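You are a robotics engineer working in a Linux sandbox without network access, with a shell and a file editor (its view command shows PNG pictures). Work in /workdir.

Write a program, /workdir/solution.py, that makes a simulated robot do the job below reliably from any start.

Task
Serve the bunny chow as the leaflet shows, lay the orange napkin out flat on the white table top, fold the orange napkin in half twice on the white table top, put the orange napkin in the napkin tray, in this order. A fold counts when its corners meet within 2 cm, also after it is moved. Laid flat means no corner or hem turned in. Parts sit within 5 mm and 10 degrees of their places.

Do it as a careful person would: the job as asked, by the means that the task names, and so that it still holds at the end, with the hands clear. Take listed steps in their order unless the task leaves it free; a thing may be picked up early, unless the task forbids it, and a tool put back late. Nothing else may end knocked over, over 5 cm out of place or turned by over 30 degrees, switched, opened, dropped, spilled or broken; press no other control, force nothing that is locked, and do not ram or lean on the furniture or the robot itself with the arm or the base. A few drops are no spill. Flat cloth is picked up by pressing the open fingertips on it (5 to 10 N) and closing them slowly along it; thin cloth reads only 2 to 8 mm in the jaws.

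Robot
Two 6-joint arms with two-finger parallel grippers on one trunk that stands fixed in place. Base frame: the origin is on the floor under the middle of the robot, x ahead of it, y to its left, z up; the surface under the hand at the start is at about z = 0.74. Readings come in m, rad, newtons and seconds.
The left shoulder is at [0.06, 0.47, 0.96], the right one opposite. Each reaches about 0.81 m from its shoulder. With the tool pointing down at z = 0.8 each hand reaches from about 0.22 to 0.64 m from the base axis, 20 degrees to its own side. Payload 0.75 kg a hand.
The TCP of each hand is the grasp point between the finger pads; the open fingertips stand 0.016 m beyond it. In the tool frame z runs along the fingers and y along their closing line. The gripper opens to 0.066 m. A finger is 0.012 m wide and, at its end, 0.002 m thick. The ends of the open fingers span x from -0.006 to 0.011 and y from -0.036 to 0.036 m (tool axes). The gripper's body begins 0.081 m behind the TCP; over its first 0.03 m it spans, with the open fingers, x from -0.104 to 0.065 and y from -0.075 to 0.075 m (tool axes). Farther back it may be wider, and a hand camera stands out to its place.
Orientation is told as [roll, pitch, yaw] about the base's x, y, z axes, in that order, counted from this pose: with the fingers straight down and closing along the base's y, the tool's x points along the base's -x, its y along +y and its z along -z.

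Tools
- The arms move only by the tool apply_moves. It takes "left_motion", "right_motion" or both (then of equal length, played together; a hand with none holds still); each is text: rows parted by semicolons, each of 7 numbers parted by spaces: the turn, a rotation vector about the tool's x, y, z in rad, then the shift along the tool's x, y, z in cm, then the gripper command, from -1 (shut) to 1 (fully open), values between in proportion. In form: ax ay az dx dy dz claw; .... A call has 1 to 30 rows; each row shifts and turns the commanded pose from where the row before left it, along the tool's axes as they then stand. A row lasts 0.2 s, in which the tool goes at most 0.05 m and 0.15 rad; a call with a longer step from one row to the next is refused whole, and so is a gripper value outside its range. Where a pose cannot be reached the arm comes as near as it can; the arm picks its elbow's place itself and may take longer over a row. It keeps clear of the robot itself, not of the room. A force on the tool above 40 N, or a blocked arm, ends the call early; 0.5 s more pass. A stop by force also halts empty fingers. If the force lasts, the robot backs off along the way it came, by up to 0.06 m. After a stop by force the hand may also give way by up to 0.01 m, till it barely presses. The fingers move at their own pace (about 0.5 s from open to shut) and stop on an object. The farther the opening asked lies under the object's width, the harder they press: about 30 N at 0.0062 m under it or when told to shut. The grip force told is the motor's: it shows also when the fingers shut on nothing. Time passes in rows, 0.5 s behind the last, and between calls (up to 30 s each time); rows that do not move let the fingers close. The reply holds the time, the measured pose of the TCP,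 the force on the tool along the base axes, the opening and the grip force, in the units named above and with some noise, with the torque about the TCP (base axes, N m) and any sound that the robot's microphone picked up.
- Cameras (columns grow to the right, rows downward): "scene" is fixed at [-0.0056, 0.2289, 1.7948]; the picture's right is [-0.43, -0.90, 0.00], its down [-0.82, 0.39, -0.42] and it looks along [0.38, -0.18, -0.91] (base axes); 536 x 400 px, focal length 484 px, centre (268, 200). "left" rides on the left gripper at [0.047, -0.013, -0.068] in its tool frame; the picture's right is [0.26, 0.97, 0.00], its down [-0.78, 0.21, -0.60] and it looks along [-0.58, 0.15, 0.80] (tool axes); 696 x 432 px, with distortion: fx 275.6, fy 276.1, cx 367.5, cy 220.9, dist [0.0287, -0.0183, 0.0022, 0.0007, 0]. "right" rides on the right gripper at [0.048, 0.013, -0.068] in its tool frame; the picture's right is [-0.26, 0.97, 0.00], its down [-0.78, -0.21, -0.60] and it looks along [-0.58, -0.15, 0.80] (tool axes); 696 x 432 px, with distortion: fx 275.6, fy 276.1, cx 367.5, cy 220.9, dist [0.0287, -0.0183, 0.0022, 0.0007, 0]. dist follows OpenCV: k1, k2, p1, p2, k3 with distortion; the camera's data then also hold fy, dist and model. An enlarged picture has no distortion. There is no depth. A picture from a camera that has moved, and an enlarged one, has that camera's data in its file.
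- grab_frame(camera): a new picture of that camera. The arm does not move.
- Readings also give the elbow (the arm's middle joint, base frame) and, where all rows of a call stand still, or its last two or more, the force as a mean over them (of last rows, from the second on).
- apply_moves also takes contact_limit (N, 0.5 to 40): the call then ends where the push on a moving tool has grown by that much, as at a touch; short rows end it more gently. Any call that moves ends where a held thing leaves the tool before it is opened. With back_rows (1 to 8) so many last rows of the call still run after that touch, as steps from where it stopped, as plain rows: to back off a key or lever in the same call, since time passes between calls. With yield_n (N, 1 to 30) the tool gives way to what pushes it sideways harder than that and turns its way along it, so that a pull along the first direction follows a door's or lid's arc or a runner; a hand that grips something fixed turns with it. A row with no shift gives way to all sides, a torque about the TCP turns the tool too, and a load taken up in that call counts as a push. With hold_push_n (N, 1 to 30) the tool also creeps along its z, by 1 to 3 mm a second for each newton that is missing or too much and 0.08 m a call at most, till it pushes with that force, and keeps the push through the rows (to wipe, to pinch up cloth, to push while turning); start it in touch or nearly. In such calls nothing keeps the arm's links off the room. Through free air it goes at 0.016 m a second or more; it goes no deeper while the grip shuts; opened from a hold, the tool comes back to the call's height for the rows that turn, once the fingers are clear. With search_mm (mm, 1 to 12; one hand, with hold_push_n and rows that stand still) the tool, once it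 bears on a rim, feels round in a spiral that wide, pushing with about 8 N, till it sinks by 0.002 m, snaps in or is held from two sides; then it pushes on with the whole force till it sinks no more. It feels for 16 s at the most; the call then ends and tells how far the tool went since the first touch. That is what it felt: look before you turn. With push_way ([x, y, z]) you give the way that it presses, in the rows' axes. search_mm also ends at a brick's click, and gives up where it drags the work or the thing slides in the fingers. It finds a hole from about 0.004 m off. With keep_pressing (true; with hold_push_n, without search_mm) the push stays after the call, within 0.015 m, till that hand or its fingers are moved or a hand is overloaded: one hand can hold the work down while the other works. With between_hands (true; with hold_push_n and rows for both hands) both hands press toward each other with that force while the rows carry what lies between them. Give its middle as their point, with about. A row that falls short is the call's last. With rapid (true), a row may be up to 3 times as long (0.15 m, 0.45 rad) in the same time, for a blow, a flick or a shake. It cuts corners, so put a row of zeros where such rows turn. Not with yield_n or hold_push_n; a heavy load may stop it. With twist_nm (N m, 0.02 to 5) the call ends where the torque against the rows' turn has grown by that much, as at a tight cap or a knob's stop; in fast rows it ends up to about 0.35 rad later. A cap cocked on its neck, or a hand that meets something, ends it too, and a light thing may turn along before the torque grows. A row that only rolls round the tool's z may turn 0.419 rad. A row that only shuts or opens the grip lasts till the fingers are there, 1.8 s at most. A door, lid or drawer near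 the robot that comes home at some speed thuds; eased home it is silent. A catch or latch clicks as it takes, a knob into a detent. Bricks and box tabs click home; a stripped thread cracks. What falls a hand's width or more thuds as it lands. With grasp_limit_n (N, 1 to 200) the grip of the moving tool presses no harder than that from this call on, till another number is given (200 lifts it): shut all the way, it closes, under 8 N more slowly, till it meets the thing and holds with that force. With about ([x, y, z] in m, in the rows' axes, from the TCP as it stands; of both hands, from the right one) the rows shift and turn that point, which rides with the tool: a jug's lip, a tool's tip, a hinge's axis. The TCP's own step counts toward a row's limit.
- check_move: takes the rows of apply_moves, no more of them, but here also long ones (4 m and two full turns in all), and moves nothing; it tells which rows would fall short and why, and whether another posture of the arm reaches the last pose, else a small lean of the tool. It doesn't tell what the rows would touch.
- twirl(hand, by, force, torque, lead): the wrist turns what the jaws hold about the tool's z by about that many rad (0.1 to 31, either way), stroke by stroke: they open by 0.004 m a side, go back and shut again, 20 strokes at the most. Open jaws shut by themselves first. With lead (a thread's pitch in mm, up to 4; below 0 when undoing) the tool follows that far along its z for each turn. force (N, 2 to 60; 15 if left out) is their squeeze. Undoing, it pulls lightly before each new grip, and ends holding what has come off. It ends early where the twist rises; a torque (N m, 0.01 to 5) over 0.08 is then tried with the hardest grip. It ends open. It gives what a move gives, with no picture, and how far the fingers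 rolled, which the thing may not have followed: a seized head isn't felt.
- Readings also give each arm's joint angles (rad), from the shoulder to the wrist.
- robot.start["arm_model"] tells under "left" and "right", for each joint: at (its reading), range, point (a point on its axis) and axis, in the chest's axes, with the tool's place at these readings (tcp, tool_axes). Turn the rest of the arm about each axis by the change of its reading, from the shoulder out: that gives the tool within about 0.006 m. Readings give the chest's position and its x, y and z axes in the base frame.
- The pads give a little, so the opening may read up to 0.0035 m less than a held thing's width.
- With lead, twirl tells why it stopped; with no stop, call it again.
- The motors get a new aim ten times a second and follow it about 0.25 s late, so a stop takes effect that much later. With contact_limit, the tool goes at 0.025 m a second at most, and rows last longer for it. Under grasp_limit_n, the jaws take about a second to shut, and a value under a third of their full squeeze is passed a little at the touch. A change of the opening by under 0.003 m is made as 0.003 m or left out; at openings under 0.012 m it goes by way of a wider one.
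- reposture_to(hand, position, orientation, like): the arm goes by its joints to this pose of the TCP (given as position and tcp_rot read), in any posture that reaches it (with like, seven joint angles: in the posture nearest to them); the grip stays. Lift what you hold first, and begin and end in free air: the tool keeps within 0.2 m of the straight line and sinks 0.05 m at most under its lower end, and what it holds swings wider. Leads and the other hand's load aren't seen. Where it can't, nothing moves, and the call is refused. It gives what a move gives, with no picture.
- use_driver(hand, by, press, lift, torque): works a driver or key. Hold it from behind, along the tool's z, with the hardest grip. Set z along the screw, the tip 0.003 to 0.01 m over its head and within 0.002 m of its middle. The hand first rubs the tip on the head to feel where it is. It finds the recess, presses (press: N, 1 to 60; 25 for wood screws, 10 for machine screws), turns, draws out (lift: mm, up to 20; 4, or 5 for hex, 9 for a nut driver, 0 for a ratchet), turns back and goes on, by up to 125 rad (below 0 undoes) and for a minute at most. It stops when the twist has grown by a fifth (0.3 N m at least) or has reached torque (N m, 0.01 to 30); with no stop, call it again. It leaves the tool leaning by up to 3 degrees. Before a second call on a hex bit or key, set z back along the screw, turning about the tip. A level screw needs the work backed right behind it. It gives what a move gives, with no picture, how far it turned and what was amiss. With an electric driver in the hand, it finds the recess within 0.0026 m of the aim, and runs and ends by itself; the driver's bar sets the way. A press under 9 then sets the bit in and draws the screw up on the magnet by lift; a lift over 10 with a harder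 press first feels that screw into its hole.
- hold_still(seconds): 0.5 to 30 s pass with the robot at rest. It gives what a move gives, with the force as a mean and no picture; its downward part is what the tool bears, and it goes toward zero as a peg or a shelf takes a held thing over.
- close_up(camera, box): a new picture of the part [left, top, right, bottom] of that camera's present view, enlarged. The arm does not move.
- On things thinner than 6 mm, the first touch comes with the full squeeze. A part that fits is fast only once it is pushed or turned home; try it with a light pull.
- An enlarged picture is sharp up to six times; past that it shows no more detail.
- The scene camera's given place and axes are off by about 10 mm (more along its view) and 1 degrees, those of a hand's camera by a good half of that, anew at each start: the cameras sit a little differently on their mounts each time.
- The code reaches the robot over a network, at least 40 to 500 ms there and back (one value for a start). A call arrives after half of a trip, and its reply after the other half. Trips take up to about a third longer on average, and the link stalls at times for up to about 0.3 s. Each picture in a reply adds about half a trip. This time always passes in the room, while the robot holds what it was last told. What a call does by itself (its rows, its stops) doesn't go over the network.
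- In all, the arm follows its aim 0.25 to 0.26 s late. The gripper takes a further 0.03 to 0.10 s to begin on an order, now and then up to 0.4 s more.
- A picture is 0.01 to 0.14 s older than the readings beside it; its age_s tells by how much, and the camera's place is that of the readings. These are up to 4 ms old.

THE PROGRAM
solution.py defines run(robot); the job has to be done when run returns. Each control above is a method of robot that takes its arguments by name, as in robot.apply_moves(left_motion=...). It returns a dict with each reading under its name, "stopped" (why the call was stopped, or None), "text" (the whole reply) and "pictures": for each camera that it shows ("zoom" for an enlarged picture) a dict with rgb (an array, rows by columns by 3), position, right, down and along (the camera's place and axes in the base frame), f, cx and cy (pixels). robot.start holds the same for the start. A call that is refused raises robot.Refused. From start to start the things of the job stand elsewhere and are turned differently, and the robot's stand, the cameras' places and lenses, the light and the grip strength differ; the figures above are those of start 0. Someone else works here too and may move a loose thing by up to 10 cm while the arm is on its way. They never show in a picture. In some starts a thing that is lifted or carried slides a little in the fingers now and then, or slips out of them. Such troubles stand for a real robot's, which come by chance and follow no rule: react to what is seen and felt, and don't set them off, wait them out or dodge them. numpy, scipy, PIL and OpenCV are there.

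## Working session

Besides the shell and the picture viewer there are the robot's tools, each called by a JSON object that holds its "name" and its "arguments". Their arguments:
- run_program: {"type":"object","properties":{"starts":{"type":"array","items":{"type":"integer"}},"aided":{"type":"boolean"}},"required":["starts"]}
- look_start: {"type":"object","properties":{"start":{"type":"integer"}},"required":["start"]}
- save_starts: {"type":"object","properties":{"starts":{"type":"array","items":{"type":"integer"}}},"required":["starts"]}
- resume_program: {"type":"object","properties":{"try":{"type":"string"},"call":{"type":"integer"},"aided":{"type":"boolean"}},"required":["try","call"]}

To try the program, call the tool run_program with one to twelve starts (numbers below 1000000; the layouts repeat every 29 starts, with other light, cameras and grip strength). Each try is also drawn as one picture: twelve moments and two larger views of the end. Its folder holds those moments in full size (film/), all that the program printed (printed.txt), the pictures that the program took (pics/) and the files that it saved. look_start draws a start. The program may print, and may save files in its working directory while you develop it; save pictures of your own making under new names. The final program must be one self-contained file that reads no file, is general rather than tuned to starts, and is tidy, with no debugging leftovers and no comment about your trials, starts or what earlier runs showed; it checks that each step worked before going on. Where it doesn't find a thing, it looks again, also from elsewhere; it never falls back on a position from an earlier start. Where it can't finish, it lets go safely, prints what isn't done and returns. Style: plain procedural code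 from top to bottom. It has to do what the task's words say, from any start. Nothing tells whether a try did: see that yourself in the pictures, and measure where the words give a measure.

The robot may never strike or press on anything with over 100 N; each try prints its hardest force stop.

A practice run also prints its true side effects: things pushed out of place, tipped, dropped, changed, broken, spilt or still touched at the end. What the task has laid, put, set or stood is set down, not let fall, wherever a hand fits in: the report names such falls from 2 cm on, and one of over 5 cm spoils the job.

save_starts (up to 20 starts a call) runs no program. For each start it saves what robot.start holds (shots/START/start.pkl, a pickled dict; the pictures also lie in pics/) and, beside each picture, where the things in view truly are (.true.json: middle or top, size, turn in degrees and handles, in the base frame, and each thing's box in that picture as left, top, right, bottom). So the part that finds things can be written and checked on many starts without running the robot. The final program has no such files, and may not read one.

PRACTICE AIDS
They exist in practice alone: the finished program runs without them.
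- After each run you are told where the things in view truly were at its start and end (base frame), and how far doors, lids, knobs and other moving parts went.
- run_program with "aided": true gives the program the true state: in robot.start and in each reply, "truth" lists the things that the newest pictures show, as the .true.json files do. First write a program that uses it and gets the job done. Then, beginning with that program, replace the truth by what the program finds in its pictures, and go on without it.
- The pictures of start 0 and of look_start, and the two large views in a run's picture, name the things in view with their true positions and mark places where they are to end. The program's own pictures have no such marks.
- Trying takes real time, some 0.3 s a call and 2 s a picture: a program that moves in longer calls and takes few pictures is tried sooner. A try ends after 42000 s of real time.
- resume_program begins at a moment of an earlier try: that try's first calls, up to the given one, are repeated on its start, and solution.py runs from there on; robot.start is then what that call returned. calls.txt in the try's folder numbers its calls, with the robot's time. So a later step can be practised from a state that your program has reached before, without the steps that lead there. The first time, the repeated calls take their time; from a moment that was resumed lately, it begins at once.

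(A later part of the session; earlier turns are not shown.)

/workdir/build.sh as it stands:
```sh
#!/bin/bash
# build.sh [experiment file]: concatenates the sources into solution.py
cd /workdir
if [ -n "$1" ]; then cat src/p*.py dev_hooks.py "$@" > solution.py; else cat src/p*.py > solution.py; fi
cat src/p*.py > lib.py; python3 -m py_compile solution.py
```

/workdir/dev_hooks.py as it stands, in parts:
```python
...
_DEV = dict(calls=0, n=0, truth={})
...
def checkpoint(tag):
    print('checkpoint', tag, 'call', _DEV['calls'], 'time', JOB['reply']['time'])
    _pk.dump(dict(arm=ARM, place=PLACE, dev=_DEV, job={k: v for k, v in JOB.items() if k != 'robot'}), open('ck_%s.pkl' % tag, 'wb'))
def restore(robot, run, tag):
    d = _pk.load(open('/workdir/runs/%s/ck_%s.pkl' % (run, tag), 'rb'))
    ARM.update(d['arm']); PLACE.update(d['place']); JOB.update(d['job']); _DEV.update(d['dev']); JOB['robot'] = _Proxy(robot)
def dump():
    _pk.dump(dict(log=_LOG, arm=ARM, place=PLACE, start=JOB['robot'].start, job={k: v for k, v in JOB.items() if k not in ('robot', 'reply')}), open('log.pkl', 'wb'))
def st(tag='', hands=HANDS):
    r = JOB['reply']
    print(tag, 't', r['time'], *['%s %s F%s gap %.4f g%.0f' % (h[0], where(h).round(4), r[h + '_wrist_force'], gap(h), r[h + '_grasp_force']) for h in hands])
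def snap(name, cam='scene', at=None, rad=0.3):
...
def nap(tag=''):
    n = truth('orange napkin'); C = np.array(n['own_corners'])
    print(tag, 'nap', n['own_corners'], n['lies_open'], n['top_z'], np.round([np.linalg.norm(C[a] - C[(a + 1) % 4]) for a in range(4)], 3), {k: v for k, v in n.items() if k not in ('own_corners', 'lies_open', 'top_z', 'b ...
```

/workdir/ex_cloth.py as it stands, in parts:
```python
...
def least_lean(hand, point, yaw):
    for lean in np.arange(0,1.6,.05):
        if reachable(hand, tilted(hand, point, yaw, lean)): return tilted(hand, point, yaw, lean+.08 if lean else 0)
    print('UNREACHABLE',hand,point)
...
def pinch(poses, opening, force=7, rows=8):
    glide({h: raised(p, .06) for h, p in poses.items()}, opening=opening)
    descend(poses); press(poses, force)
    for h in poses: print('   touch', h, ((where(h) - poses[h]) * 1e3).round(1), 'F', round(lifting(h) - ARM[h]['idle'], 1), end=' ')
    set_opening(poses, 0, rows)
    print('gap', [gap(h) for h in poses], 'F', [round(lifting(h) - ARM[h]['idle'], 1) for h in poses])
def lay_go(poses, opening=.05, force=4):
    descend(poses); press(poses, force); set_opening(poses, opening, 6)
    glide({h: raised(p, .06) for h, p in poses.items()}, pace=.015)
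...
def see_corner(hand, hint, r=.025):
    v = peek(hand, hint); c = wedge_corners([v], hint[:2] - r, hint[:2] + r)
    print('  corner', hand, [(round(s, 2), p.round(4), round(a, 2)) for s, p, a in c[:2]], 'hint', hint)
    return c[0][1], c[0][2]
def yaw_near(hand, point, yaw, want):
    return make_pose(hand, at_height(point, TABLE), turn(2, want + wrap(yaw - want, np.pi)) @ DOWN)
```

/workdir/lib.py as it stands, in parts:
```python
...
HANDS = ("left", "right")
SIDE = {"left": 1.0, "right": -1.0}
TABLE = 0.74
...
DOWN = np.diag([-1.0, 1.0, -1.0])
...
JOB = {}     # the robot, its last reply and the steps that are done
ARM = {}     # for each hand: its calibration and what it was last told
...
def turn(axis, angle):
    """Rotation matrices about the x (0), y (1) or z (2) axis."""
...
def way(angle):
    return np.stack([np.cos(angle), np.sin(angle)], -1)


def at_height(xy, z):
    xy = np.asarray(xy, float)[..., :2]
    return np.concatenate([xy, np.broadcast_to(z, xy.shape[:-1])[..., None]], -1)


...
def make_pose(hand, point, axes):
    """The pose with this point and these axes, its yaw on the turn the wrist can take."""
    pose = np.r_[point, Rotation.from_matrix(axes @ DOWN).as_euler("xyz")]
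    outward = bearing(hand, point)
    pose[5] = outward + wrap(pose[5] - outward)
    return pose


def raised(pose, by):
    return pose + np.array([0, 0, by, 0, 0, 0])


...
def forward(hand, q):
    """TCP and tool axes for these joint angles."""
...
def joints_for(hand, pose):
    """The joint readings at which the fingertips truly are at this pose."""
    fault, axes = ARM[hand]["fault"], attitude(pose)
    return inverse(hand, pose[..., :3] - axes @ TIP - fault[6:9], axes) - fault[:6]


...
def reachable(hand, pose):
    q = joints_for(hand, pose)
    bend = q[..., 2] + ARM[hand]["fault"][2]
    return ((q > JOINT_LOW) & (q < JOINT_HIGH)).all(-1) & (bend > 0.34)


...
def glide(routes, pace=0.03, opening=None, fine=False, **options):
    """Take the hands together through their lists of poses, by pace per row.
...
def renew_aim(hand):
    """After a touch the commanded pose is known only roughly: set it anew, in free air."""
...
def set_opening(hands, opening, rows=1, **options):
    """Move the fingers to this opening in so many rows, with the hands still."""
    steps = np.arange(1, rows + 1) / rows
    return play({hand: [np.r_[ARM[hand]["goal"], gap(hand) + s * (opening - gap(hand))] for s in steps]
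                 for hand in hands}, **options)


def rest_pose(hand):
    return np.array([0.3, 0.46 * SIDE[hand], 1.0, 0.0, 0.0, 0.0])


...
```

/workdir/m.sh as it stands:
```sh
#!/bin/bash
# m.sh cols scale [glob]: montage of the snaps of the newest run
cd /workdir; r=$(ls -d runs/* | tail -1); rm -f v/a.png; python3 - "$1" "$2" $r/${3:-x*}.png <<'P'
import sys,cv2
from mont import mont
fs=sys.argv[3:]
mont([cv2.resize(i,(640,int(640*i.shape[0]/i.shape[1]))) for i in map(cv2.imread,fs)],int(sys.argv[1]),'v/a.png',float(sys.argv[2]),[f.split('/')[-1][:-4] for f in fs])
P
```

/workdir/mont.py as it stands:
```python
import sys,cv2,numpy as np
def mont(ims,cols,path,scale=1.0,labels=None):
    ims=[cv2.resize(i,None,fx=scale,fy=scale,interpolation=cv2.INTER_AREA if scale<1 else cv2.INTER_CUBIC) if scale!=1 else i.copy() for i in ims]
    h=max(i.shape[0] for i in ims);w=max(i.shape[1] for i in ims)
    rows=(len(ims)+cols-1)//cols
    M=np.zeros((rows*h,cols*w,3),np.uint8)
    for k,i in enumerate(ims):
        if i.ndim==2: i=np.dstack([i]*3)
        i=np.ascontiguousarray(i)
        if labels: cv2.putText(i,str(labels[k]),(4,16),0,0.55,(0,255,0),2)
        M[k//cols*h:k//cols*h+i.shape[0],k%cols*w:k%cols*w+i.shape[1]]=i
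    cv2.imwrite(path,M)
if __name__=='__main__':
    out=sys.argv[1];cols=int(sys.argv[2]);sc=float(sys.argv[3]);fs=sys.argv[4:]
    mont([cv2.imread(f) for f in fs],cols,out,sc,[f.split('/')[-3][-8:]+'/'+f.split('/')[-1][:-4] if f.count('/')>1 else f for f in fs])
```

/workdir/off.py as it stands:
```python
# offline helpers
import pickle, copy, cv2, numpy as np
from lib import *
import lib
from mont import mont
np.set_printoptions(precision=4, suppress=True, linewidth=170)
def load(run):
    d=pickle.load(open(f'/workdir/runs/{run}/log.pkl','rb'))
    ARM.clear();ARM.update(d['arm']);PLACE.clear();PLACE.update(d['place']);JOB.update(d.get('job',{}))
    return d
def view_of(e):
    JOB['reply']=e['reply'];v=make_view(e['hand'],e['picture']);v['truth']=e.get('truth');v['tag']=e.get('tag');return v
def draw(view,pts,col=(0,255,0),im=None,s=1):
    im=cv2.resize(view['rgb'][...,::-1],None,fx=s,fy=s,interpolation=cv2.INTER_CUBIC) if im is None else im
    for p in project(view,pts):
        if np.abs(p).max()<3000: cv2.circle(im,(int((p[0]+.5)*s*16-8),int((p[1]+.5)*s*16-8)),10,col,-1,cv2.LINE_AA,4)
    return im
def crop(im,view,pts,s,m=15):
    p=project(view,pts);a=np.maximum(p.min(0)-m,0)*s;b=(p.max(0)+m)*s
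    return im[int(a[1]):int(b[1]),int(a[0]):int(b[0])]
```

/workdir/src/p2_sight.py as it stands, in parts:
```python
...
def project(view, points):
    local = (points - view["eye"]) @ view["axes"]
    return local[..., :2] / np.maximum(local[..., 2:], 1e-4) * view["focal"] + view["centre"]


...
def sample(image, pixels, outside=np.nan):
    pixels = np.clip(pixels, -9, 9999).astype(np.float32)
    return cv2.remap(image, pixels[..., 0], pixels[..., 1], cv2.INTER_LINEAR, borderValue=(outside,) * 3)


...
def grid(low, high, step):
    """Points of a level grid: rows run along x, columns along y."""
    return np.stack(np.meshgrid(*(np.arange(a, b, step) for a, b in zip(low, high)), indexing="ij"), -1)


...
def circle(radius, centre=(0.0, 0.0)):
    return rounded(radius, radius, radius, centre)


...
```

{"name": "resume_program", "arguments": {"try": "017_start22", "call": 39, "aided": true}}

```text
start 22: the program ran to its end; ended at 138 s after 45 calls; force stops 0; side effects: none; picture: runs/018_start22/film.png
truly, at the start (base frame, m): serving board middle [0.325, -0.299, 0.748], turned -81.0 degrees; curry-filled loaf middle [0.277, -0.521, 0.77], turned -167.0 degrees; bread plug middle [0.429, -0.491, 0.752], turned 92.0 degrees; sambal spoon middle [0.514, -0.201, 0.746], turned 0.0 degrees; carrot sambal dish middle [0.568, -0.402, 0.756], turned 98.0 degrees; chutney dish middle [0.485, -0.295, 0.756], turned -160.0 degrees; raita dish middle [0.476, -0.378, 0.756], turned -80.0 degrees; orange napkin middle [0.421, 0.041, 0.76], its own corners [[0.404, 0.067, 0.74], [0.37, 0.008, 0.746], [0.425, -0.1, 0.746], [0.503, 0.092, 0.741]], 31% lying open; white table top top [0.506, -0.06, 0.74], turned -90.0 degrees; tray top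 [0.304, 0.348, 0.745], turned -91.0 degrees; leaflet middle [0.705, -0.26, 0.873], turned -90.0 degrees; napkin tray middle [0.304, 0.348, 0.754], turned -91.0 degrees
truly, at the end (base frame, m): serving board middle [0.325, -0.299, 0.748], turned -81.0 degrees; curry-filled loaf middle [0.277, -0.521, 0.77], turned -167.0 degrees; bread plug middle [0.429, -0.491, 0.752], turned 92.0 degrees; sambal spoon middle [0.514, -0.201, 0.746], turned 0.0 degrees; carrot sambal dish middle [0.568, -0.402, 0.756], turned 98.0 degrees; chutney dish middle [0.485, -0.295, 0.756], turned -160.0 degrees; raita dish middle [0.476, -0.378, 0.756], turned -80.0 degrees; orange napkin middle [0.362, 0.135, 0.75], its own corners [[0.266, 0.218, 0.741], [0.188, 0.114, 0.741], [0.344, 0.156, 0.742], [0.508, 0.148, 0.741]], 49% lying open; white table top top [0.506, -0.06, 0.74], turned -90.0 degrees; tray top [0.304, 0.348, 0.745], turned -91.0 degrees; napkin tray middle [0.304, 0.348, 0.754], turned -91.0 degrees
08, 0.746], [0.425, -0.1, 0.746], [0.503, 0.092, 0.741]] 0.31 0.802 [0.068 0.121 0.207 0.102] {}
  corner left [(0.85, array([0.511 , 0.1105]), np.float64(4.05)), (0.54, array([0.514 , 0.0835]), np.float64(4.05))] hint [0.503 0.092 0.741]
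[0.4913 0.0853 0.74   0.     0.     0.9076] True
  corner right [(0.72, array([ 0.424, -0.104]), np.float64(1.26)), (0.56, array([ 0.4165, -0.0905]), np.float64(1.26))] hint [ 0.425 -0.1    0.746]
[ 0.4339 -0.0736  0.74    0.      0.     -1.885 ] True
   touch left [  2.6  -1.1   2.1 -11.4  -0.1   0.1] F 6.9 gap [0.0038] F [6.6]
   touch right [ 0.6  0.8 -0.1  2.1  5.3  1.5] F 6.9 gap [0.003] F [7.1]
 nap [[0.404, 0.067, 0.741], [0.371, 0.002, 0.759], [0.441, -0.098, 0.746], [0.497, 0.078, 0.74]] 0.26 0.805 [0.075 0.123 0.185 0.094] {}
 nap [[0.395, 0.151, 0.778], [0.353, -0.092, 0.793], [0.441, -0.091, 1.033], [0.445, 0.151, 1.005]] 0.15 1.041 [0.247 0.256 0.244 0.232] {}
   [69] stop: stopped in row 9 (right hand): the held thing left the tool; the commanded pose is now the measured one [('stopped in row 9 (right hand)', 'the held thing left the tool; the commanded pose is now the measured one')]
 t 118.2 l [ 0.2512  0.1402  1.0292  0.0226 -0.002   0.7773] F[1.2, -1.9, 2.1] gap 0.0018 g26 r [ 0.2498 -0.1007  1.0265 -0.0354 -0.012  -0.7814] F[-2.8, -5.5, -3.2] gap 0.0000 g20
 nap [[0.212, 0.142, 0.787], [0.165, 0.043, 0.736], [0.24, 0.077, 0.834], [0.281, 0.167, 1.015]] 0.17 1.04 [0.121 0.128 0.206 0.24 ] {}
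checkpoint hang call 70 time 118.2
 nap [[0.231, 0.205, 0.763], [0.174, 0.116, 0.741], [0.243, 0.12, 0.796], [0.28, 0.168, 0.981]] 0.14 1.008 [0.108 0.088 0.195 0.226] {}
 nap [[0.254, 0.188, 0.741], [0.174, 0.117, 0.741], [0.311, 0.158, 0.75], [0.34, 0.171, 0.937]] 0.19 0.962 [0.107 0.143 0.19  0.215] {}
 nap [[0.257, 0.178, 0.741], [0.174, 0.116, 0.741], [0.364, 0.144, 0.746], [0.411, 0.165, 0.867]] 0.29 0.892 [0.104 0.192 0.131 0.199] {}
 nap [[0.256, 0.176, 0.741], [0.175, 0.117, 0.741], [0.364, 0.146, 0.747], [0.478, 0.159, 0.793]] 0.37 0.825 [0.1   0.191 0.124 0.229] {}
 nap [[0.265, 0.212, 0.741], [0.184, 0.124, 0.741], [0.353, 0.156, 0.743], [0.527, 0.155, 0.757]] 0.45 0.794 [0.12  0.172 0.175 0.269] {}
 nap [[0.266, 0.218, 0.741], [0.188, 0.114, 0.741], [0.344, 0.156, 0.742], [0.508, 0.148, 0.741]] 0.49 0.776 [0.13  0.162 0.164 0.252] {}
 nap [[0.266, 0.218, 0.741], [0.188, 0.114, 0.741], [0.344, 0.156, 0.742], [0.508, 0.148, 0.741]] 0.49 0.776 [0.13  0.162 0.164 0.252] {}
checkpoint flat call 84 time 137.7
```

```bash
cd /workdir && ./m.sh 2 0.9
```

```text
(no output)
```

View /workdir/v/a.png

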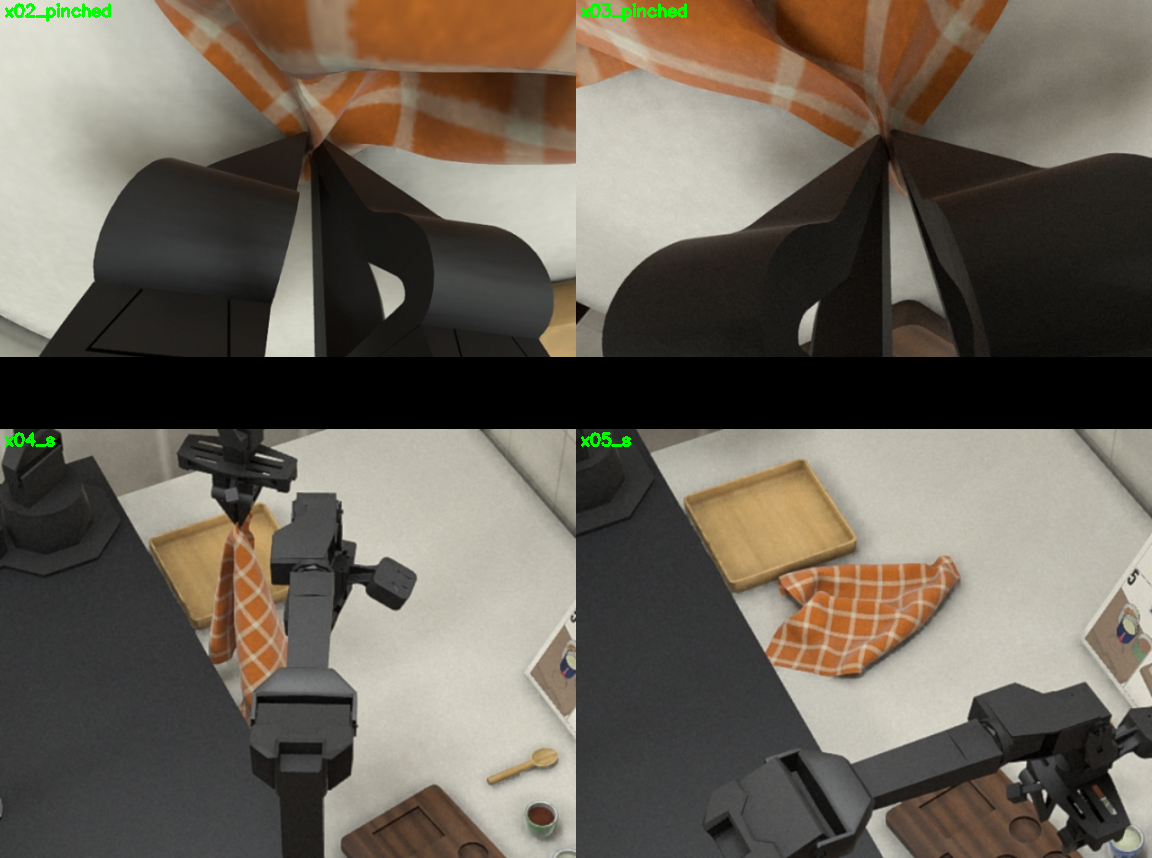

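```bash
cd /workdir && cat > t5.py <<'E'
from off import *
ims=[]
d=load('018_start22')
for e in d['log'][:2]:
    v=view_of(e);n=e['truth']['orange napkin'];m=np.array(n['centre'][:2])
    P=at_height(grid(m-.18,m+.18,.00075),TABLE+.001)
    im=sample(v['rgb'].astype(np.float32),project(v,P),0)[...,::-1].astype(np.uint8).copy()
    for q in n['own_corners']: cv2.circle(im,(int((q[1]-m[1]+.18)/.00075),int((q[0]-m[0]+.18)/.00075)),3,(0,255,0),1)
    ims+=[im,v['rgb'][...,::-1]];print(v['eye'],n)
mont(ims,2,'v/a.png')
E
python3 t5.py; sed -n 40,72p runs/018_start22/calls.txt | tr '\n' ';'
```

```text
[0.455  0.1176 0.9455] {'name': 'orange napkin', 'centre': [0.421, 0.041, 0.76], 'corners': [[0.517, -0.012, 0.748], [0.506, 0.114, 0.753], [0.347, 0.069, 0.741], [0.425, -0.1, 0.746]], 'top_z': 0.802, 'own_corners': [[0.404, 0.067, 0.74], [0.37, 0.008, 0.746], [0.425, -0.1, 0.746], [0.503, 0.092, 0.741]], 'lies_open': 0.31}
[ 0.4109 -0.0941  0.9516] {'name': 'orange napkin', 'centre': [0.421, 0.041, 0.76], 'corners': [[0.517, -0.012, 0.748], [0.506, 0.114, 0.753], [0.347, 0.069, 0.741], [0.425, -0.1, 0.746]], 'top_z': 0.802, 'own_corners': [[0.404, 0.067, 0.74], [0.37, 0.008, 0.746], [0.425, -0.1, 0.746], [0.503, 0.092, 0.741]], 'lies_open': 0.31}
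40 63.1 s apply_moves;41 63.2 s grab_frame;42 63.4 s grab_frame;43 65.3 s apply_moves;44 68.7 s apply_moves;45 68.8 s grab_frame;46 69.0 s grab_frame;47 70.8 s apply_moves;48 74.8 s apply_moves;49 76.0 s apply_moves;50 77.4 s apply_moves;51 78.4 s apply_moves;52 79.2 s apply_moves;53 80.2 s apply_moves;54 81.2 s apply_moves;55 82.2 s apply_moves;56 90.0 s apply_moves;57 90.1 s grab_frame;58 96.2 s apply_moves;59 97.4 s apply_moves;60 98.8 s apply_moves;61 99.8 s apply_moves;62 100.6 s apply_moves;63 101.6 s apply_moves;64 102.6 s apply_moves;65 110.1 s apply_moves;66 110.2 s grab_frame;67 112.1 s apply_moves;68 115.1 s apply_moves;69 118.2 s apply_moves;70 118.3 s close_up;71 119.4 s apply_moves;72 120.8 s apply_moves;
```

View /workdir/v/a.png

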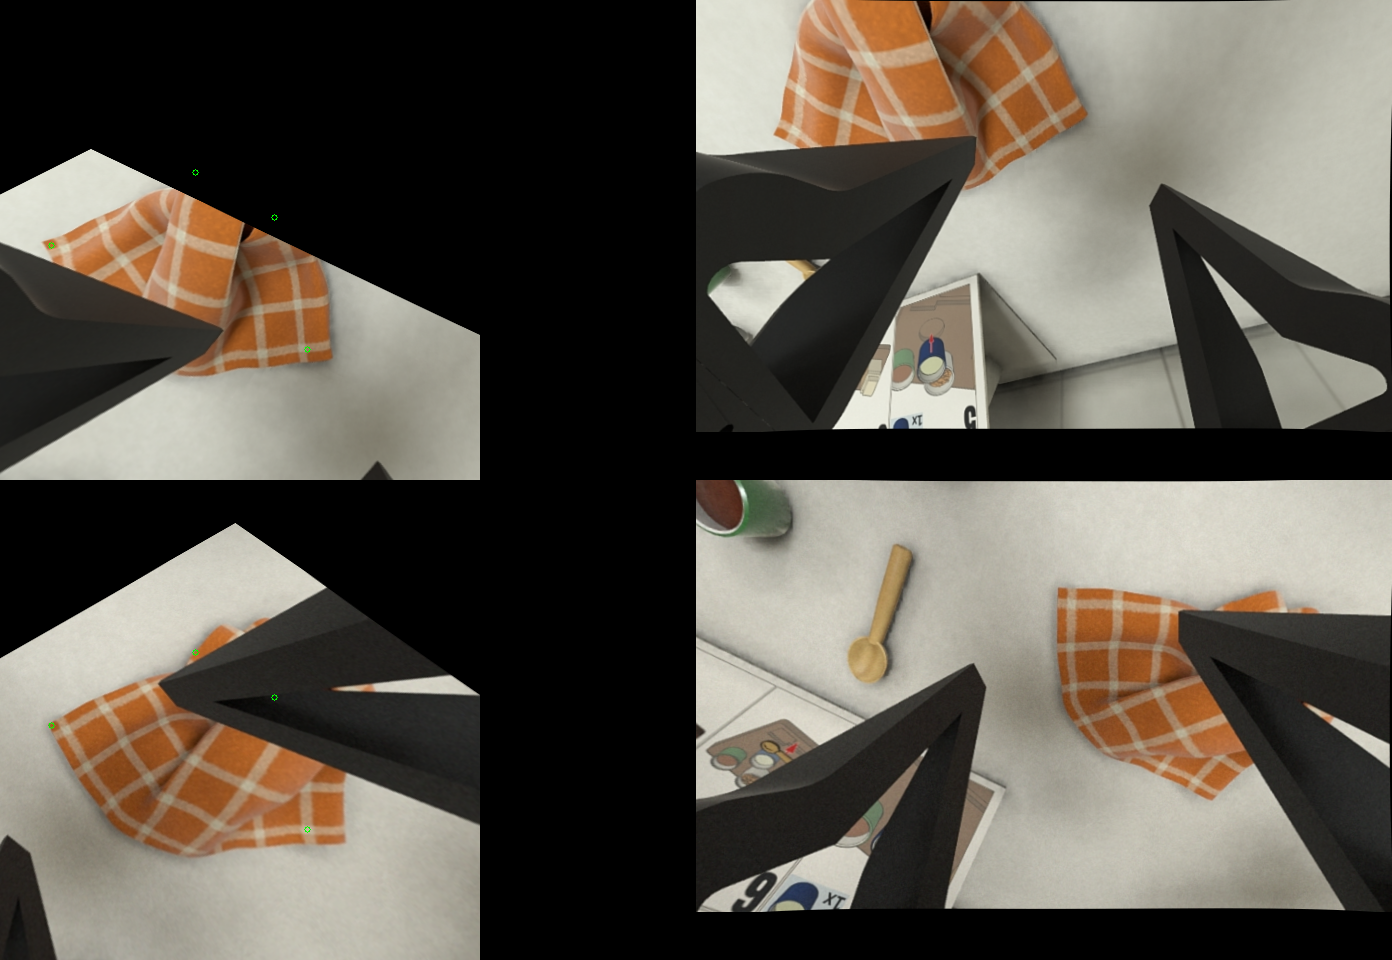

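```bash
cd /workdir && cat > e3.py <<'E'
def run(robot):
    restore(robot,'017_start22','survey');_DEV['calls']=66
    try:
        m=np.array([.38,.04,.75]);y0=.02
        P={'left':np.array([0.4913,0.0853,0.74,0,0,0.9076]),'right':np.array([0.4339,-0.0736,0.74,0,0,-1.885])}
        JOB['reply']=JOB['robot'].hold_still(seconds=.5)
        for h in HANDS: ARM[h].update(aim=forward(h,joints_for(h,P[h])+[0,.005,0,0,0,0]),goal=P[h],opening=0,drifted=True)
        Y={'left':np.pi/4,'right':-np.pi/4}
        def at(x,z,w,yaw=Y): return {h:least_lean(h,[x,y0+SIDE[h]*w/2,z],yaw[h]) for h in HANDS}
        glide({h:raised(P[h],.08) for h in HANDS},pace=.015)
        for h in HANDS: renew_aim(h)
        glide(at(.42,1.04,.19),pace=.02);nap()
        glide(at(.27,1.04,.2),pace=.02);st();nap();snap('s',at=m+[-.05,0,.1]);snap('l','left');snap('r','right');checkpoint('hang')
        for x,z in((.27,1.0),(.33,.95),(.40,.88),(.47,.81),(.51,.775)):
            glide(at(x,z,.2),pace=.02);nap()
        lay_go(at(.52,.741,.2),.05);nap()
        glide({h:rest_pose(h) for h in HANDS});snap('s',at=m);nap()
        checkpoint('flat')
    finally: dump()
E
./build.sh ex_cloth.py e3.py
```

```text
(no output)
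```

{"name": "resume_program", "arguments": {"try": "018_start22", "call": 66, "aided": true}}

```text
start 22: the program ran to its end; ended at 146 s after 24 calls; force stops 0; side effects: none; picture: runs/019_start22/film.png
truly, at the start (base frame, m): serving board middle [0.325, -0.299, 0.748], turned -81.0 degrees; curry-filled loaf middle [0.277, -0.521, 0.77], turned -167.0 degrees; bread plug middle [0.429, -0.491, 0.752], turned 92.0 degrees; sambal spoon middle [0.514, -0.201, 0.746], turned 0.0 degrees; carrot sambal dish middle [0.568, -0.402, 0.756], turned 98.0 degrees; chutney dish middle [0.485, -0.295, 0.756], turned -160.0 degrees; raita dish middle [0.476, -0.378, 0.756], turned -80.0 degrees; orange napkin middle [0.421, 0.041, 0.76], its own corners [[0.404, 0.067, 0.74], [0.37, 0.008, 0.746], [0.425, -0.1, 0.746], [0.503, 0.092, 0.741]], 31% lying open; white table top top [0.506, -0.06, 0.74], turned -90.0 degrees; tray top [0.304, 0.348, 0.745], turned -91.0 degrees; leaflet middle [0.705, -0.26, 0.873], turned -90.0 degrees; napkin tray middle [0.304, 0.348, 0.754], turned -91.0 degrees
truly, at the end (base frame, m): serving board middle [0.325, -0.299, 0.748], turned -81.0 degrees; curry-filled loaf middle [0.277, -0.521, 0.77], turned -167.0 degrees; bread plug middle [0.429, -0.491, 0.752], turned 92.0 degrees; carrot sambal dish middle [0.568, -0.402, 0.756], turned 98.0 degrees; chutney dish middle [0.485, -0.295, 0.756], turned -160.0 degrees; raita dish middle [0.476, -0.378, 0.756], turned -80.0 degrees; orange napkin middle [0.408, 0.04, 0.744], its own corners [[0.289, 0.167, 0.74], [0.263, -0.094, 0.741], [0.551, -0.102, 0.742], [0.504, 0.13, 0.741]], 82% lying open; white table top top [0.506, -0.06, 0.74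], turned -90.0 degrees; tray top [0.304, 0.348, 0.745], turned -91.0 degrees; napkin tray middle [0.304, 0.348, 0.754], turned -91.0 degrees
 nap [[0.398, 0.13, 0.775], [0.375, -0.096, 0.786], [0.451, -0.082, 1.03], [0.456, 0.136, 1.005]] 0.14 1.035 [0.227 0.256 0.219 0.237] {}
 t 119.9 l [ 0.2722  0.1206  1.0287  0.0335 -0.0054  0.7861] F[8.0, -12.2, 4.2] gap 0.0018 g26 r [ 0.2724 -0.077   1.0251 -0.0259 -0.0089 -0.7814] F[8.2, 14.3, 2.0] gap 0.0024 g3
 nap [[0.247, 0.15, 0.788], [0.218, -0.085, 0.787], [0.302, -0.085, 1.029], [0.308, 0.141, 1.016]] 0.15 1.042 [0.237 0.256 0.226 0.236] {}
checkpoint hang call 75 time 119.9
 nap [[0.255, 0.143, 0.75], [0.226, -0.083, 0.747], [0.3, -0.086, 0.99], [0.307, 0.141, 0.979]] 0.13 1.005 [0.228 0.254 0.227 0.235] {}
 nap [[0.257, 0.143, 0.741], [0.243, -0.091, 0.741], [0.355, -0.09, 0.945], [0.361, 0.141, 0.932]] 0.27 0.958 [0.234 0.233 0.231 0.217] {}
 nap [[0.261, 0.151, 0.741], [0.242, -0.092, 0.741], [0.422, -0.089, 0.875], [0.43, 0.14, 0.862]] 0.44 0.887 [0.244 0.224 0.23  0.208] {}
 nap [[0.269, 0.151, 0.741], [0.244, -0.096, 0.741], [0.495, -0.09, 0.805], [0.498, 0.135, 0.788]] 0.62 0.816 [0.248 0.259 0.226 0.234] {}
 nap [[0.286, 0.163, 0.74], [0.255, -0.099, 0.741], [0.532, -0.088, 0.769], [0.531, 0.135, 0.747]] 0.73 0.783 [0.264 0.279 0.224 0.247] {}
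 nap [[0.289, 0.167, 0.74], [0.263, -0.094, 0.741], [0.551, -0.102, 0.742], [0.504, 0.13, 0.741]] 0.82 0.766 [0.262 0.288 0.237 0.218] {}
 nap [[0.289, 0.167, 0.74], [0.263, -0.094, 0.741], [0.551, -0.102, 0.742], [0.504, 0.13, 0.741]] 0.82 0.766 [0.262 0.288 0.237 0.218] {}
checkpoint flat call 90 time 146.3
```

```bash
cd /workdir && ./m.sh 2 0.9
```

```text
(no output)
```

View /workdir/v/a.png

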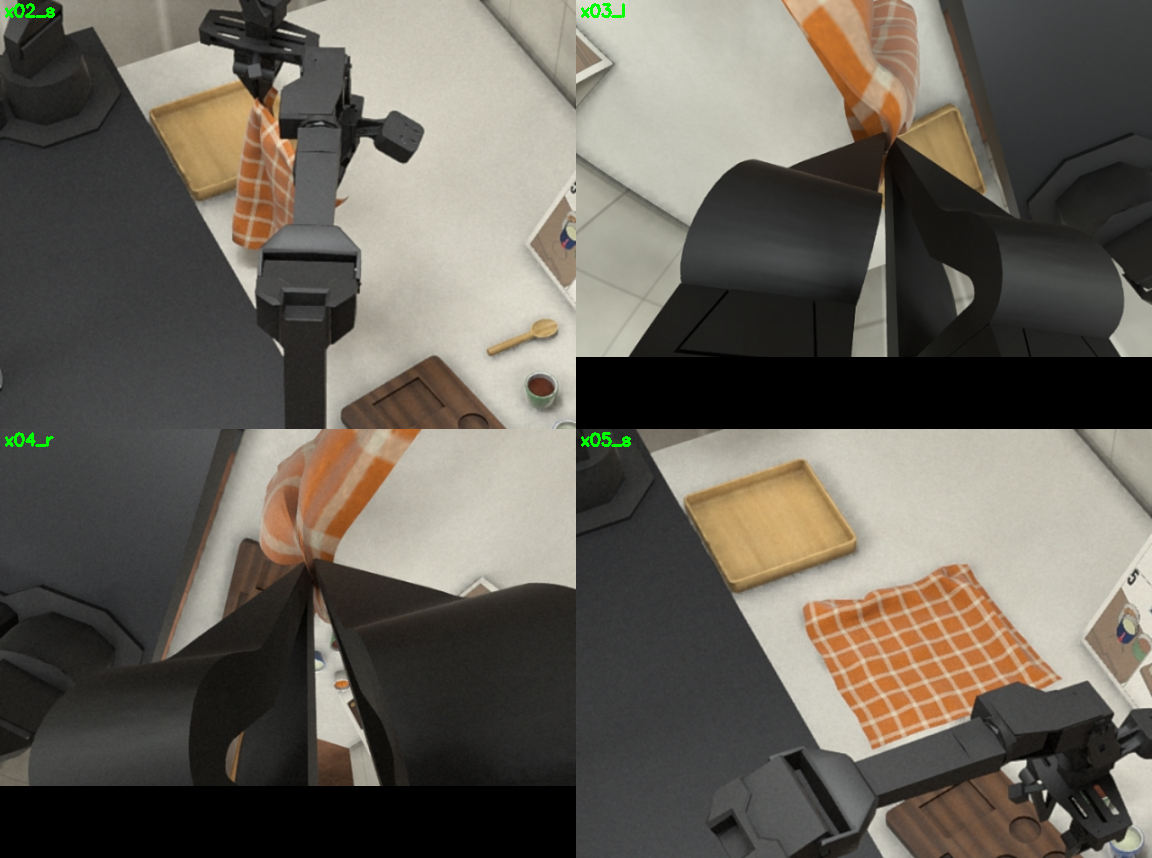

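```bash
cd /workdir && cat > e3.py <<'E'
def run(robot):
    restore(robot,'019_start22','flat')
    try:
        C=nap();m=np.array([.38,.04,.75]);P={};y0=.02
        for h,k in(('left',1),('right',2)):
            c,a=see_corner(h,C[k]);glide({h:raised(ARM[h]['goal'],.03)+[0,SIDE[h]*.2,0,0,0,0]})
            P[h]=yaw_near(h,c+way(a)*.028,a,a+(np.pi if h=='right' else 0));print(P[h],reachable(h,P[h]))
        for h in HANDS:
            glide({h:raised(P[h],.14)});pinch({h:P[h]},.036,rows=4);snap('pinched',h)
        nap()
        Y={'left':P['left'][5]-np.pi/2,'right':P['right'][5]-np.pi/2}
        def at(x,z,w,yaw=Y): return {h:least_lean(h,[x,y0+SIDE[h]*w/2,z],yaw[h]) for h in HANDS}
        glide({h:raised(P[h],.08) for h in HANDS},pace=.015)
        for a,z in((0,.95),(.5,1.02),(1.,1.04),(np.pi/2,1.04)):
            glide({h:least_lean(h,at_height(np.array([.4,-.05+a*.04])-SIDE[h]*.12*way(-a),z),P[h][5]-a) for h in HANDS},pace=.02);nap()
        glide(at(.5,1.04,.245),pace=.02);st();nap();snap('s',at=m+[.05,0,.1]);checkpoint('hang')
        for x,z in((.5,1.0),(.45,.95),(.38,.88),(.31,.81),(.25,.775)):
            glide(at(x,z,.245),pace=.02);nap()
        lay_go(at(.24,.741,.245),.04);nap()
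        glide({h:rest_pose(h) for h in HANDS});snap('s',at=m);nap()
        checkpoint('flat')
    finally: dump()
E
./build.sh ex_cloth.py e3.py
```

```text
(no output)
```

{"name": "resume_program", "arguments": {"try": "019_start22", "call": 90, "aided": true}}

```text
start 22: the program crashed; ended at 207 s after 35 calls; force stops 1, the hardest at 40 N; side effects: bc napkin is still touched; picture: runs/020_start22/film.png
truly, at the start (base frame, m): serving board middle [0.325, -0.299, 0.748], turned -81.0 degrees; curry-filled loaf middle [0.277, -0.521, 0.77], turned -167.0 degrees; bread plug middle [0.429, -0.491, 0.752], turned 92.0 degrees; sambal spoon middle [0.514, -0.201, 0.746], turned 0.0 degrees; carrot sambal dish middle [0.568, -0.402, 0.756], turned 98.0 degrees; chutney dish middle [0.485, -0.295, 0.756], turned -160.0 degrees; raita dish middle [0.476, -0.378, 0.756], turned -80.0 degrees; orange napkin middle [0.421, 0.041, 0.76], its own corners [[0.404, 0.067, 0.74], [0.37, 0.008, 0.746], [0.425, -0.1, 0.746], [0.503, 0.092, 0.741]], 31% lying open; white table top top [0.506, -0.06, 0.74], turned -90.0 degrees; tray top [0.304, 0.348, 0.745], turned -91.0 degrees; leaflet middle [0.705, -0.26, 0.873], turned -90.0 degrees; napkin tray middle [0.304, 0.348, 0.754], turned -91.0 degrees
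truly, at the end (base frame, m): serving board middle [0.325, -0.299, 0.748], turned -81.0 degrees; curry-filled loaf middle [0.277, -0.521, 0.77], turned -167.0 degrees; bread plug middle [0.429, -0.491, 0.752], turned 92.0 degrees; sambal spoon middle [0.514, -0.201, 0.746], turned 0.0 degrees; carrot sambal dish middle [0.568, -0.402, 0.756], turned 98.0 degrees; chutney dish middle [0.485, -0.295, 0.756], turned -160.0 degrees; raita dish middle [0.476, -0.378, 0.756], turned -80.0 degrees; orange napkin middle [0.414, 0.004, 0.928], its own corners [[0.326, 0.086, 0.787], [0.335, 0.109, 1.006], [0.45, -0.132, 1.035], [0.46, -0.094, 0.809]], 14% lying open; white table top top [0.506, -0.06, 0.74], turned -90.0 degrees; tray top [0.304, 0.348, 0.745], turned -91.0 degrees; leaflet middle [0.705, -0.26, 0.873], turned -90.0 degrees; napkin tray middle [0.304, 0.348, 0.754], turned -91.0 degrees
rm can', 'row 3 (row 3: joint 2 at its end (1 is at the shoulder); short by 0.009 m and 0.0 rad)')]
   [116] stop: None [('right hand out of reach, approached as far as the arm can', 'row 1 (row 1: joint 2 at its end (1 is at the shoulder); short by 0.007 m and 0.017 rad)')]
   touch right [-5.7 -5.  -0.1 -5.3  1.3 -3.4] F 7.1 gap [0.0074] F [6.6]
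 nap [[0.287, 0.164, 0.741], [0.266, -0.099, 0.75], [0.533, -0.115, 0.742], [0.507, 0.122, 0.741]] 0.76 0.764 [0.264 0.268 0.238 0.224] {}
   [122] stop: stopped in row 6 (right hand): the force on the tool passed its limit at 40 N (the readings are from after the stop); the commanded pose is now the measured one [('stopped in row 6 (right hand)', 'the force on the tool passed its limit at 40 N (the readings are from after the stop); the commanded pose is now the measured one')]
 nap [[0.264, 0.092, 0.741], [0.263, -0.047, 0.911], [0.531, -0.072, 0.939], [0.492, 0.03, 0.741]] 0.38 0.946 [0.22  0.271 0.226 0.236] {}
 nap [[0.301, 0.006, 0.768], [0.285, 0.047, 0.985], [0.504, -0.108, 1.012], [0.502, -0.058, 0.791]] 0.16 1.025 [0.221 0.27  0.227 0.212] {}
 nap [[0.325, 0.086, 0.787], [0.335, 0.109, 1.006], [0.45, -0.132, 1.035], [0.462, -0.094, 0.808]] 0.14 1.045 [0.22  0.269 0.23  0.227] {}
UNREACHABLE right [ 0.4    -0.1072  1.04  ]
Traceback (most recent call last):
  File "solution.py", line 856, in run
    glide({h:least_lean(h,at_height(np.array([.4,-.05+a*.04])-SIDE[h]*.12*way(-a),z),P[h][5]-a) for h in HANDS},pace=.02);nap()
    ~~~~~^^^^^^^^^^^^^^^^^^^^^^^^^^^^^^^^^^^^^^^^^^^^^^^^^^^^^^^^^^^^^^^^^^^^^^^^^^^^^^^^^^^^^^^^^^^^^^^^^^^^^^^^^^^^^^^^
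  File "solution.py", line 219, in glide
    routes = {hand: np.vstack([ARM[hand]["goal"], route]) for hand, route in routes.items()}
                    ~~~~~~~~~^^^^^^^^^^^^^^^^^^^^^^^^^^^^
ValueError: all the input array dimensions except for the concatenation axis must match exactly, but along dimension 1, the array at index 0 has size 6 and the array at index 1 has size 1
```

```bash
cd /workdir && ./m.sh 2 0.9; head -12 $(ls -d runs/* | tail -1)/printed.txt
```

```text
 nap [[0.289, 0.167, 0.74], [0.263, -0.094, 0.741], [0.551, -0.102, 0.742], [0.504, 0.13, 0.741]] 0.82 0.766 [0.262 0.288 0.237 0.218] {}
  corner left [(0.9, array([ 0.262, -0.095]), np.float64(0.77)), (0.55, array([ 0.2815, -0.095 ]), np.float64(0.7))] hint [ 0.263 -0.094  0.741]
[ 0.2821 -0.0755  0.74    0.      0.      0.7679] False
  corner right [(0.72, array([ 0.5485, -0.1075]), np.float64(2.44)), (0.57, array([ 0.547, -0.094]), np.float64(2.44))] hint [ 0.551 -0.102  0.742]
[ 0.5271 -0.0895  0.74    0.      0.     -0.6981] False
   touch left [  2.4  -3.7   1.8 -12.5   4.8  -3.2] F 8.5 gap [0.0019] F [6.5]
   [113] stop: None [('right hand out of reach, approached as far as the arm can', 'row 1 (row 1: joint 2 at its end (1 is at the shoulder); short by 0.019 m and 0.017 rad)')]
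   [114] stop: None [('right hand out of reach, approached as far as the arm can', 'row 3 (row 3: joint 2 at its end (1 is at the shoulder); short by 0.009 m and 0.0 rad)')]
   [116] stop: None [('right hand out of reach, approached as far as the arm can', 'row 1 (row 1: joint 2 at its end (1 is at the shoulder); short by 0.007 m and 0.017 rad)')]
   touch right [-5.7 -5.  -0.1 -5.3  1.3 -3.4] F 7.1 gap [0.0074] F [6.6]
 nap [[0.287, 0.164, 0.741], [0.266, -0.099, 0.75], [0.533, -0.115, 0.742], [0.507, 0.122, 0.741]] 0.76 0.764 [0.264 0.268 0.238 0.224] {}
   [122] stop: stopped in row 6 (right hand): the force on the tool passed its limit at 40 N (the readings are from after the stop); the commanded pose is now the measured one [('stopped in row 6 (right hand)', 'the force on the tool passed its limit at 40 N (the readings are from after the stop); the commanded pose is now the measured one')]
```

View /workdir/v/a.png

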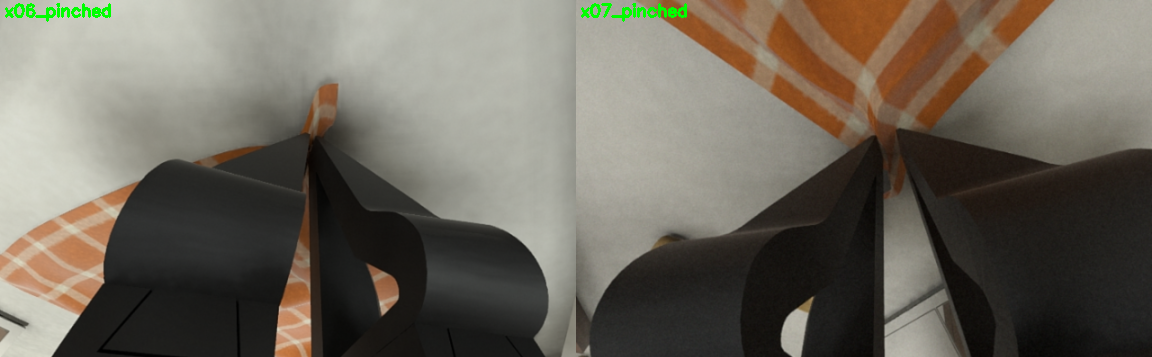

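```bash
cd /workdir && cat >> ex_cloth.py <<'E'
def pitched(hand, xy, yaw, z=TABLE):
    for lean in np.arange(0, 1.2, .05):
        for s in (1, -1):
            p = make_pose(hand, at_height(xy, z), turn(2, yaw) @ turn(1, s * lean) @ DOWN)
            q = joints_for(hand, p)
            if reachable(hand, p) and q[1] < 1.1: return p
    print('NO PITCH', hand, xy, yaw)
def shut(hands):
    for _ in range(4):
        if all(JOB['reply'][h + '_grasp_force'] > 15 for h in hands): return
        set_opening(hands, 0)
E
python3 - <<'E'
s=open('/workdir/ex_cloth.py').read()
s=s.replace("    set_opening(poses, 0, rows)\n","    set_opening(poses, 0, rows); shut(poses)\n")
open('/workdir/ex_cloth.py','w').write(s)
s=open('/workdir/e3.py').read()
s=s.replace("P[h]=yaw_near(h,c+way(a)*.028,a,a+(np.pi if h=='right' else 0))","P[h]=pitched(h,c+way(a)*.028,a+np.pi) if h=='right' else least_lean(h,at_height(c+way(a)*.028,TABLE),a);P[h][3]*=.3")
s=s.replace("SIDE[h]*.12*way(-a),z),P[h][5]-a)","SIDE[h]*.105*way(-a),z),P[h][5]-a*.6)").replace("P['left'][5]-np.pi/2,'right':P['right'][5]-np.pi/2","P['left'][5]-np.pi/2,'right':-1.6").replace(".245",".218")
open('/workdir/e3.py','w').write(s)
E
./build.sh ex_cloth.py e3.py
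```

```text
(no output)
```

{"name": "resume_program", "arguments": {"try": "019_start22", "call": 90, "aided": true}}

```text
start 22: the program crashed; ended at 160 s after 8 calls; force stops 0; side effects: none; picture: runs/021_start22/film.png
truly, at the start (base frame, m): serving board middle [0.325, -0.299, 0.748], turned -81.0 degrees; curry-filled loaf middle [0.277, -0.521, 0.77], turned -167.0 degrees; bread plug middle [0.429, -0.491, 0.752], turned 92.0 degrees; sambal spoon middle [0.514, -0.201, 0.746], turned 0.0 degrees; carrot sambal dish middle [0.568, -0.402, 0.756], turned 98.0 degrees; chutney dish middle [0.485, -0.295, 0.756], turned -160.0 degrees; raita dish middle [0.476, -0.378, 0.756], turned -80.0 degrees; orange napkin middle [0.421, 0.041, 0.76], its own corners [[0.404, 0.067, 0.74], [0.37, 0.008, 0.746], [0.425, -0.1, 0.746], [0.503, 0.092, 0.741]], 31% lying open; white table top top [0.506, -0.06, 0.74], turned -90.0 degrees; tray top [0.304, 0.348, 0.745], turned -91.0 degrees; leaflet middle [0.705, -0.26, 0.873], turned -90.0 degrees; napkin tray middle [0.304, 0.348, 0.754], turned -91.0 degrees
truly, at the end (base frame, m): serving board middle [0.325, -0.299, 0.748], turned -81.0 degrees; curry-filled loaf middle [0.277, -0.521, 0.77], turned -167.0 degrees; bread plug middle [0.429, -0.491, 0.752], turned 92.0 degrees; sambal spoon middle [0.514, -0.201, 0.746], turned 0.0 degrees; carrot sambal dish middle [0.568, -0.402, 0.756], turned 98.0 degrees; chutney dish middle [0.485, -0.295, 0.756], turned -160.0 degrees; raita dish middle [0.476, -0.378, 0.756], turned -80.0 degrees; orange napkin middle [0.408, 0.04, 0.744], its own corners [[0.289, 0.167, 0.74], [0.263, -0.094, 0.741], [0.551, -0.102, 0.742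], [0.504, 0.13, 0.741]], 82% lying open; white table top top [0.506, -0.06, 0.74], turned -90.0 degrees; tray top [0.304, 0.348, 0.745], turned -91.0 degrees; leaflet middle [0.705, -0.26, 0.873], turned -90.0 degrees; napkin tray middle [0.304, 0.348, 0.754], turned -91.0 degrees
 nap [[0.289, 0.167, 0.74], [0.263, -0.094, 0.741], [0.551, -0.102, 0.742], [0.504, 0.13, 0.741]] 0.82 0.766 [0.262 0.288 0.237 0.218] {}
  corner left [(0.91, array([ 0.262, -0.095]), np.float64(0.77)), (0.55, array([ 0.2815, -0.095 ]), np.float64(0.7))] hint [ 0.263 -0.094  0.741]
[ 0.2821 -0.0755  0.74   -0.0362  0.0482  0.765 ] True
  corner right [(0.72, array([ 0.5485, -0.1075]), np.float64(2.44)), (0.57, array([ 0.547, -0.094]), np.float64(2.44))] hint [ 0.551 -0.102  0.742]
NO PITCH right [ 0.5271 -0.0895] 5.585053606381854
Traceback (most recent call last):
  File "solution.py", line 859, in run
    P[h]=pitched(h,c+way(a)*.028,a+np.pi) if h=='right' else least_lean(h,at_height(c+way(a)*.028,TABLE),a);P[h][3]*=.3;print(P[h],reachable(h,P[h]))
                                                                                                            ~~~~^^^
TypeError: 'NoneType' object is not subscriptable
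```

```bash
cd /workdir && ./m.sh 2 0.9; head -8 $(ls -d runs/* | tail -1)/printed.txt
```

```text
 nap [[0.289, 0.167, 0.74], [0.263, -0.094, 0.741], [0.551, -0.102, 0.742], [0.504, 0.13, 0.741]] 0.82 0.766 [0.262 0.288 0.237 0.218] {}
  corner left [(0.91, array([ 0.262, -0.095]), np.float64(0.77)), (0.55, array([ 0.2815, -0.095 ]), np.float64(0.7))] hint [ 0.263 -0.094  0.741]
[ 0.2821 -0.0755  0.74   -0.0362  0.0482  0.765 ] True
  corner right [(0.72, array([ 0.5485, -0.1075]), np.float64(2.44)), (0.57, array([ 0.547, -0.094]), np.float64(2.44))] hint [ 0.551 -0.102  0.742]
NO PITCH right [ 0.5271 -0.0895] 5.585053606381854
Traceback (most recent call last):
Traceback (most recent call last):
  File "<stdin>", line 4, in <module>
AttributeError: 'NoneType' object has no attribute 'shape'
```

View /workdir/v/a.png

```text
The path /workdir/v/a.png does not exist. Please provide a valid path.
```

```bash
cd /workdir && cat >> ex_cloth.py <<'E'
def pinch_point(c, a, yaw, opening, margin=.005):
    hems = way(a + np.array([-1, 1]) * np.pi / 4); d = way(yaw + np.pi / 2); e = way(yaw)
    return c + (margin + np.abs(hems @ d) * opening / 2 + np.abs(hems @ e) * .003) @ hems
E
python3 - <<'E'
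s=open('/workdir/e3.py').read()
s=s.replace("P[h]=pitched(h,c+way(a)*.028,a+np.pi) if h=='right' else least_lean(h,at_height(c+way(a)*.028,TABLE),a);P[h][3]*=.3","y=a-np.pi/2;P[h]=pitched(h,pinch_point(c,a,y,.036),y)")
s=s.replace("P[h][5]-a*.6)","P[h][5]-a*(h=='right'))").replace("Y={'left':P['left'][5]-np.pi/2,'right':-1.6}","Y={'left':-.78,'right':-.78}")
open('/workdir/e3.py','w').write(s)
E
./build.sh ex_cloth.py e3.py
```

```text
(no output)
```

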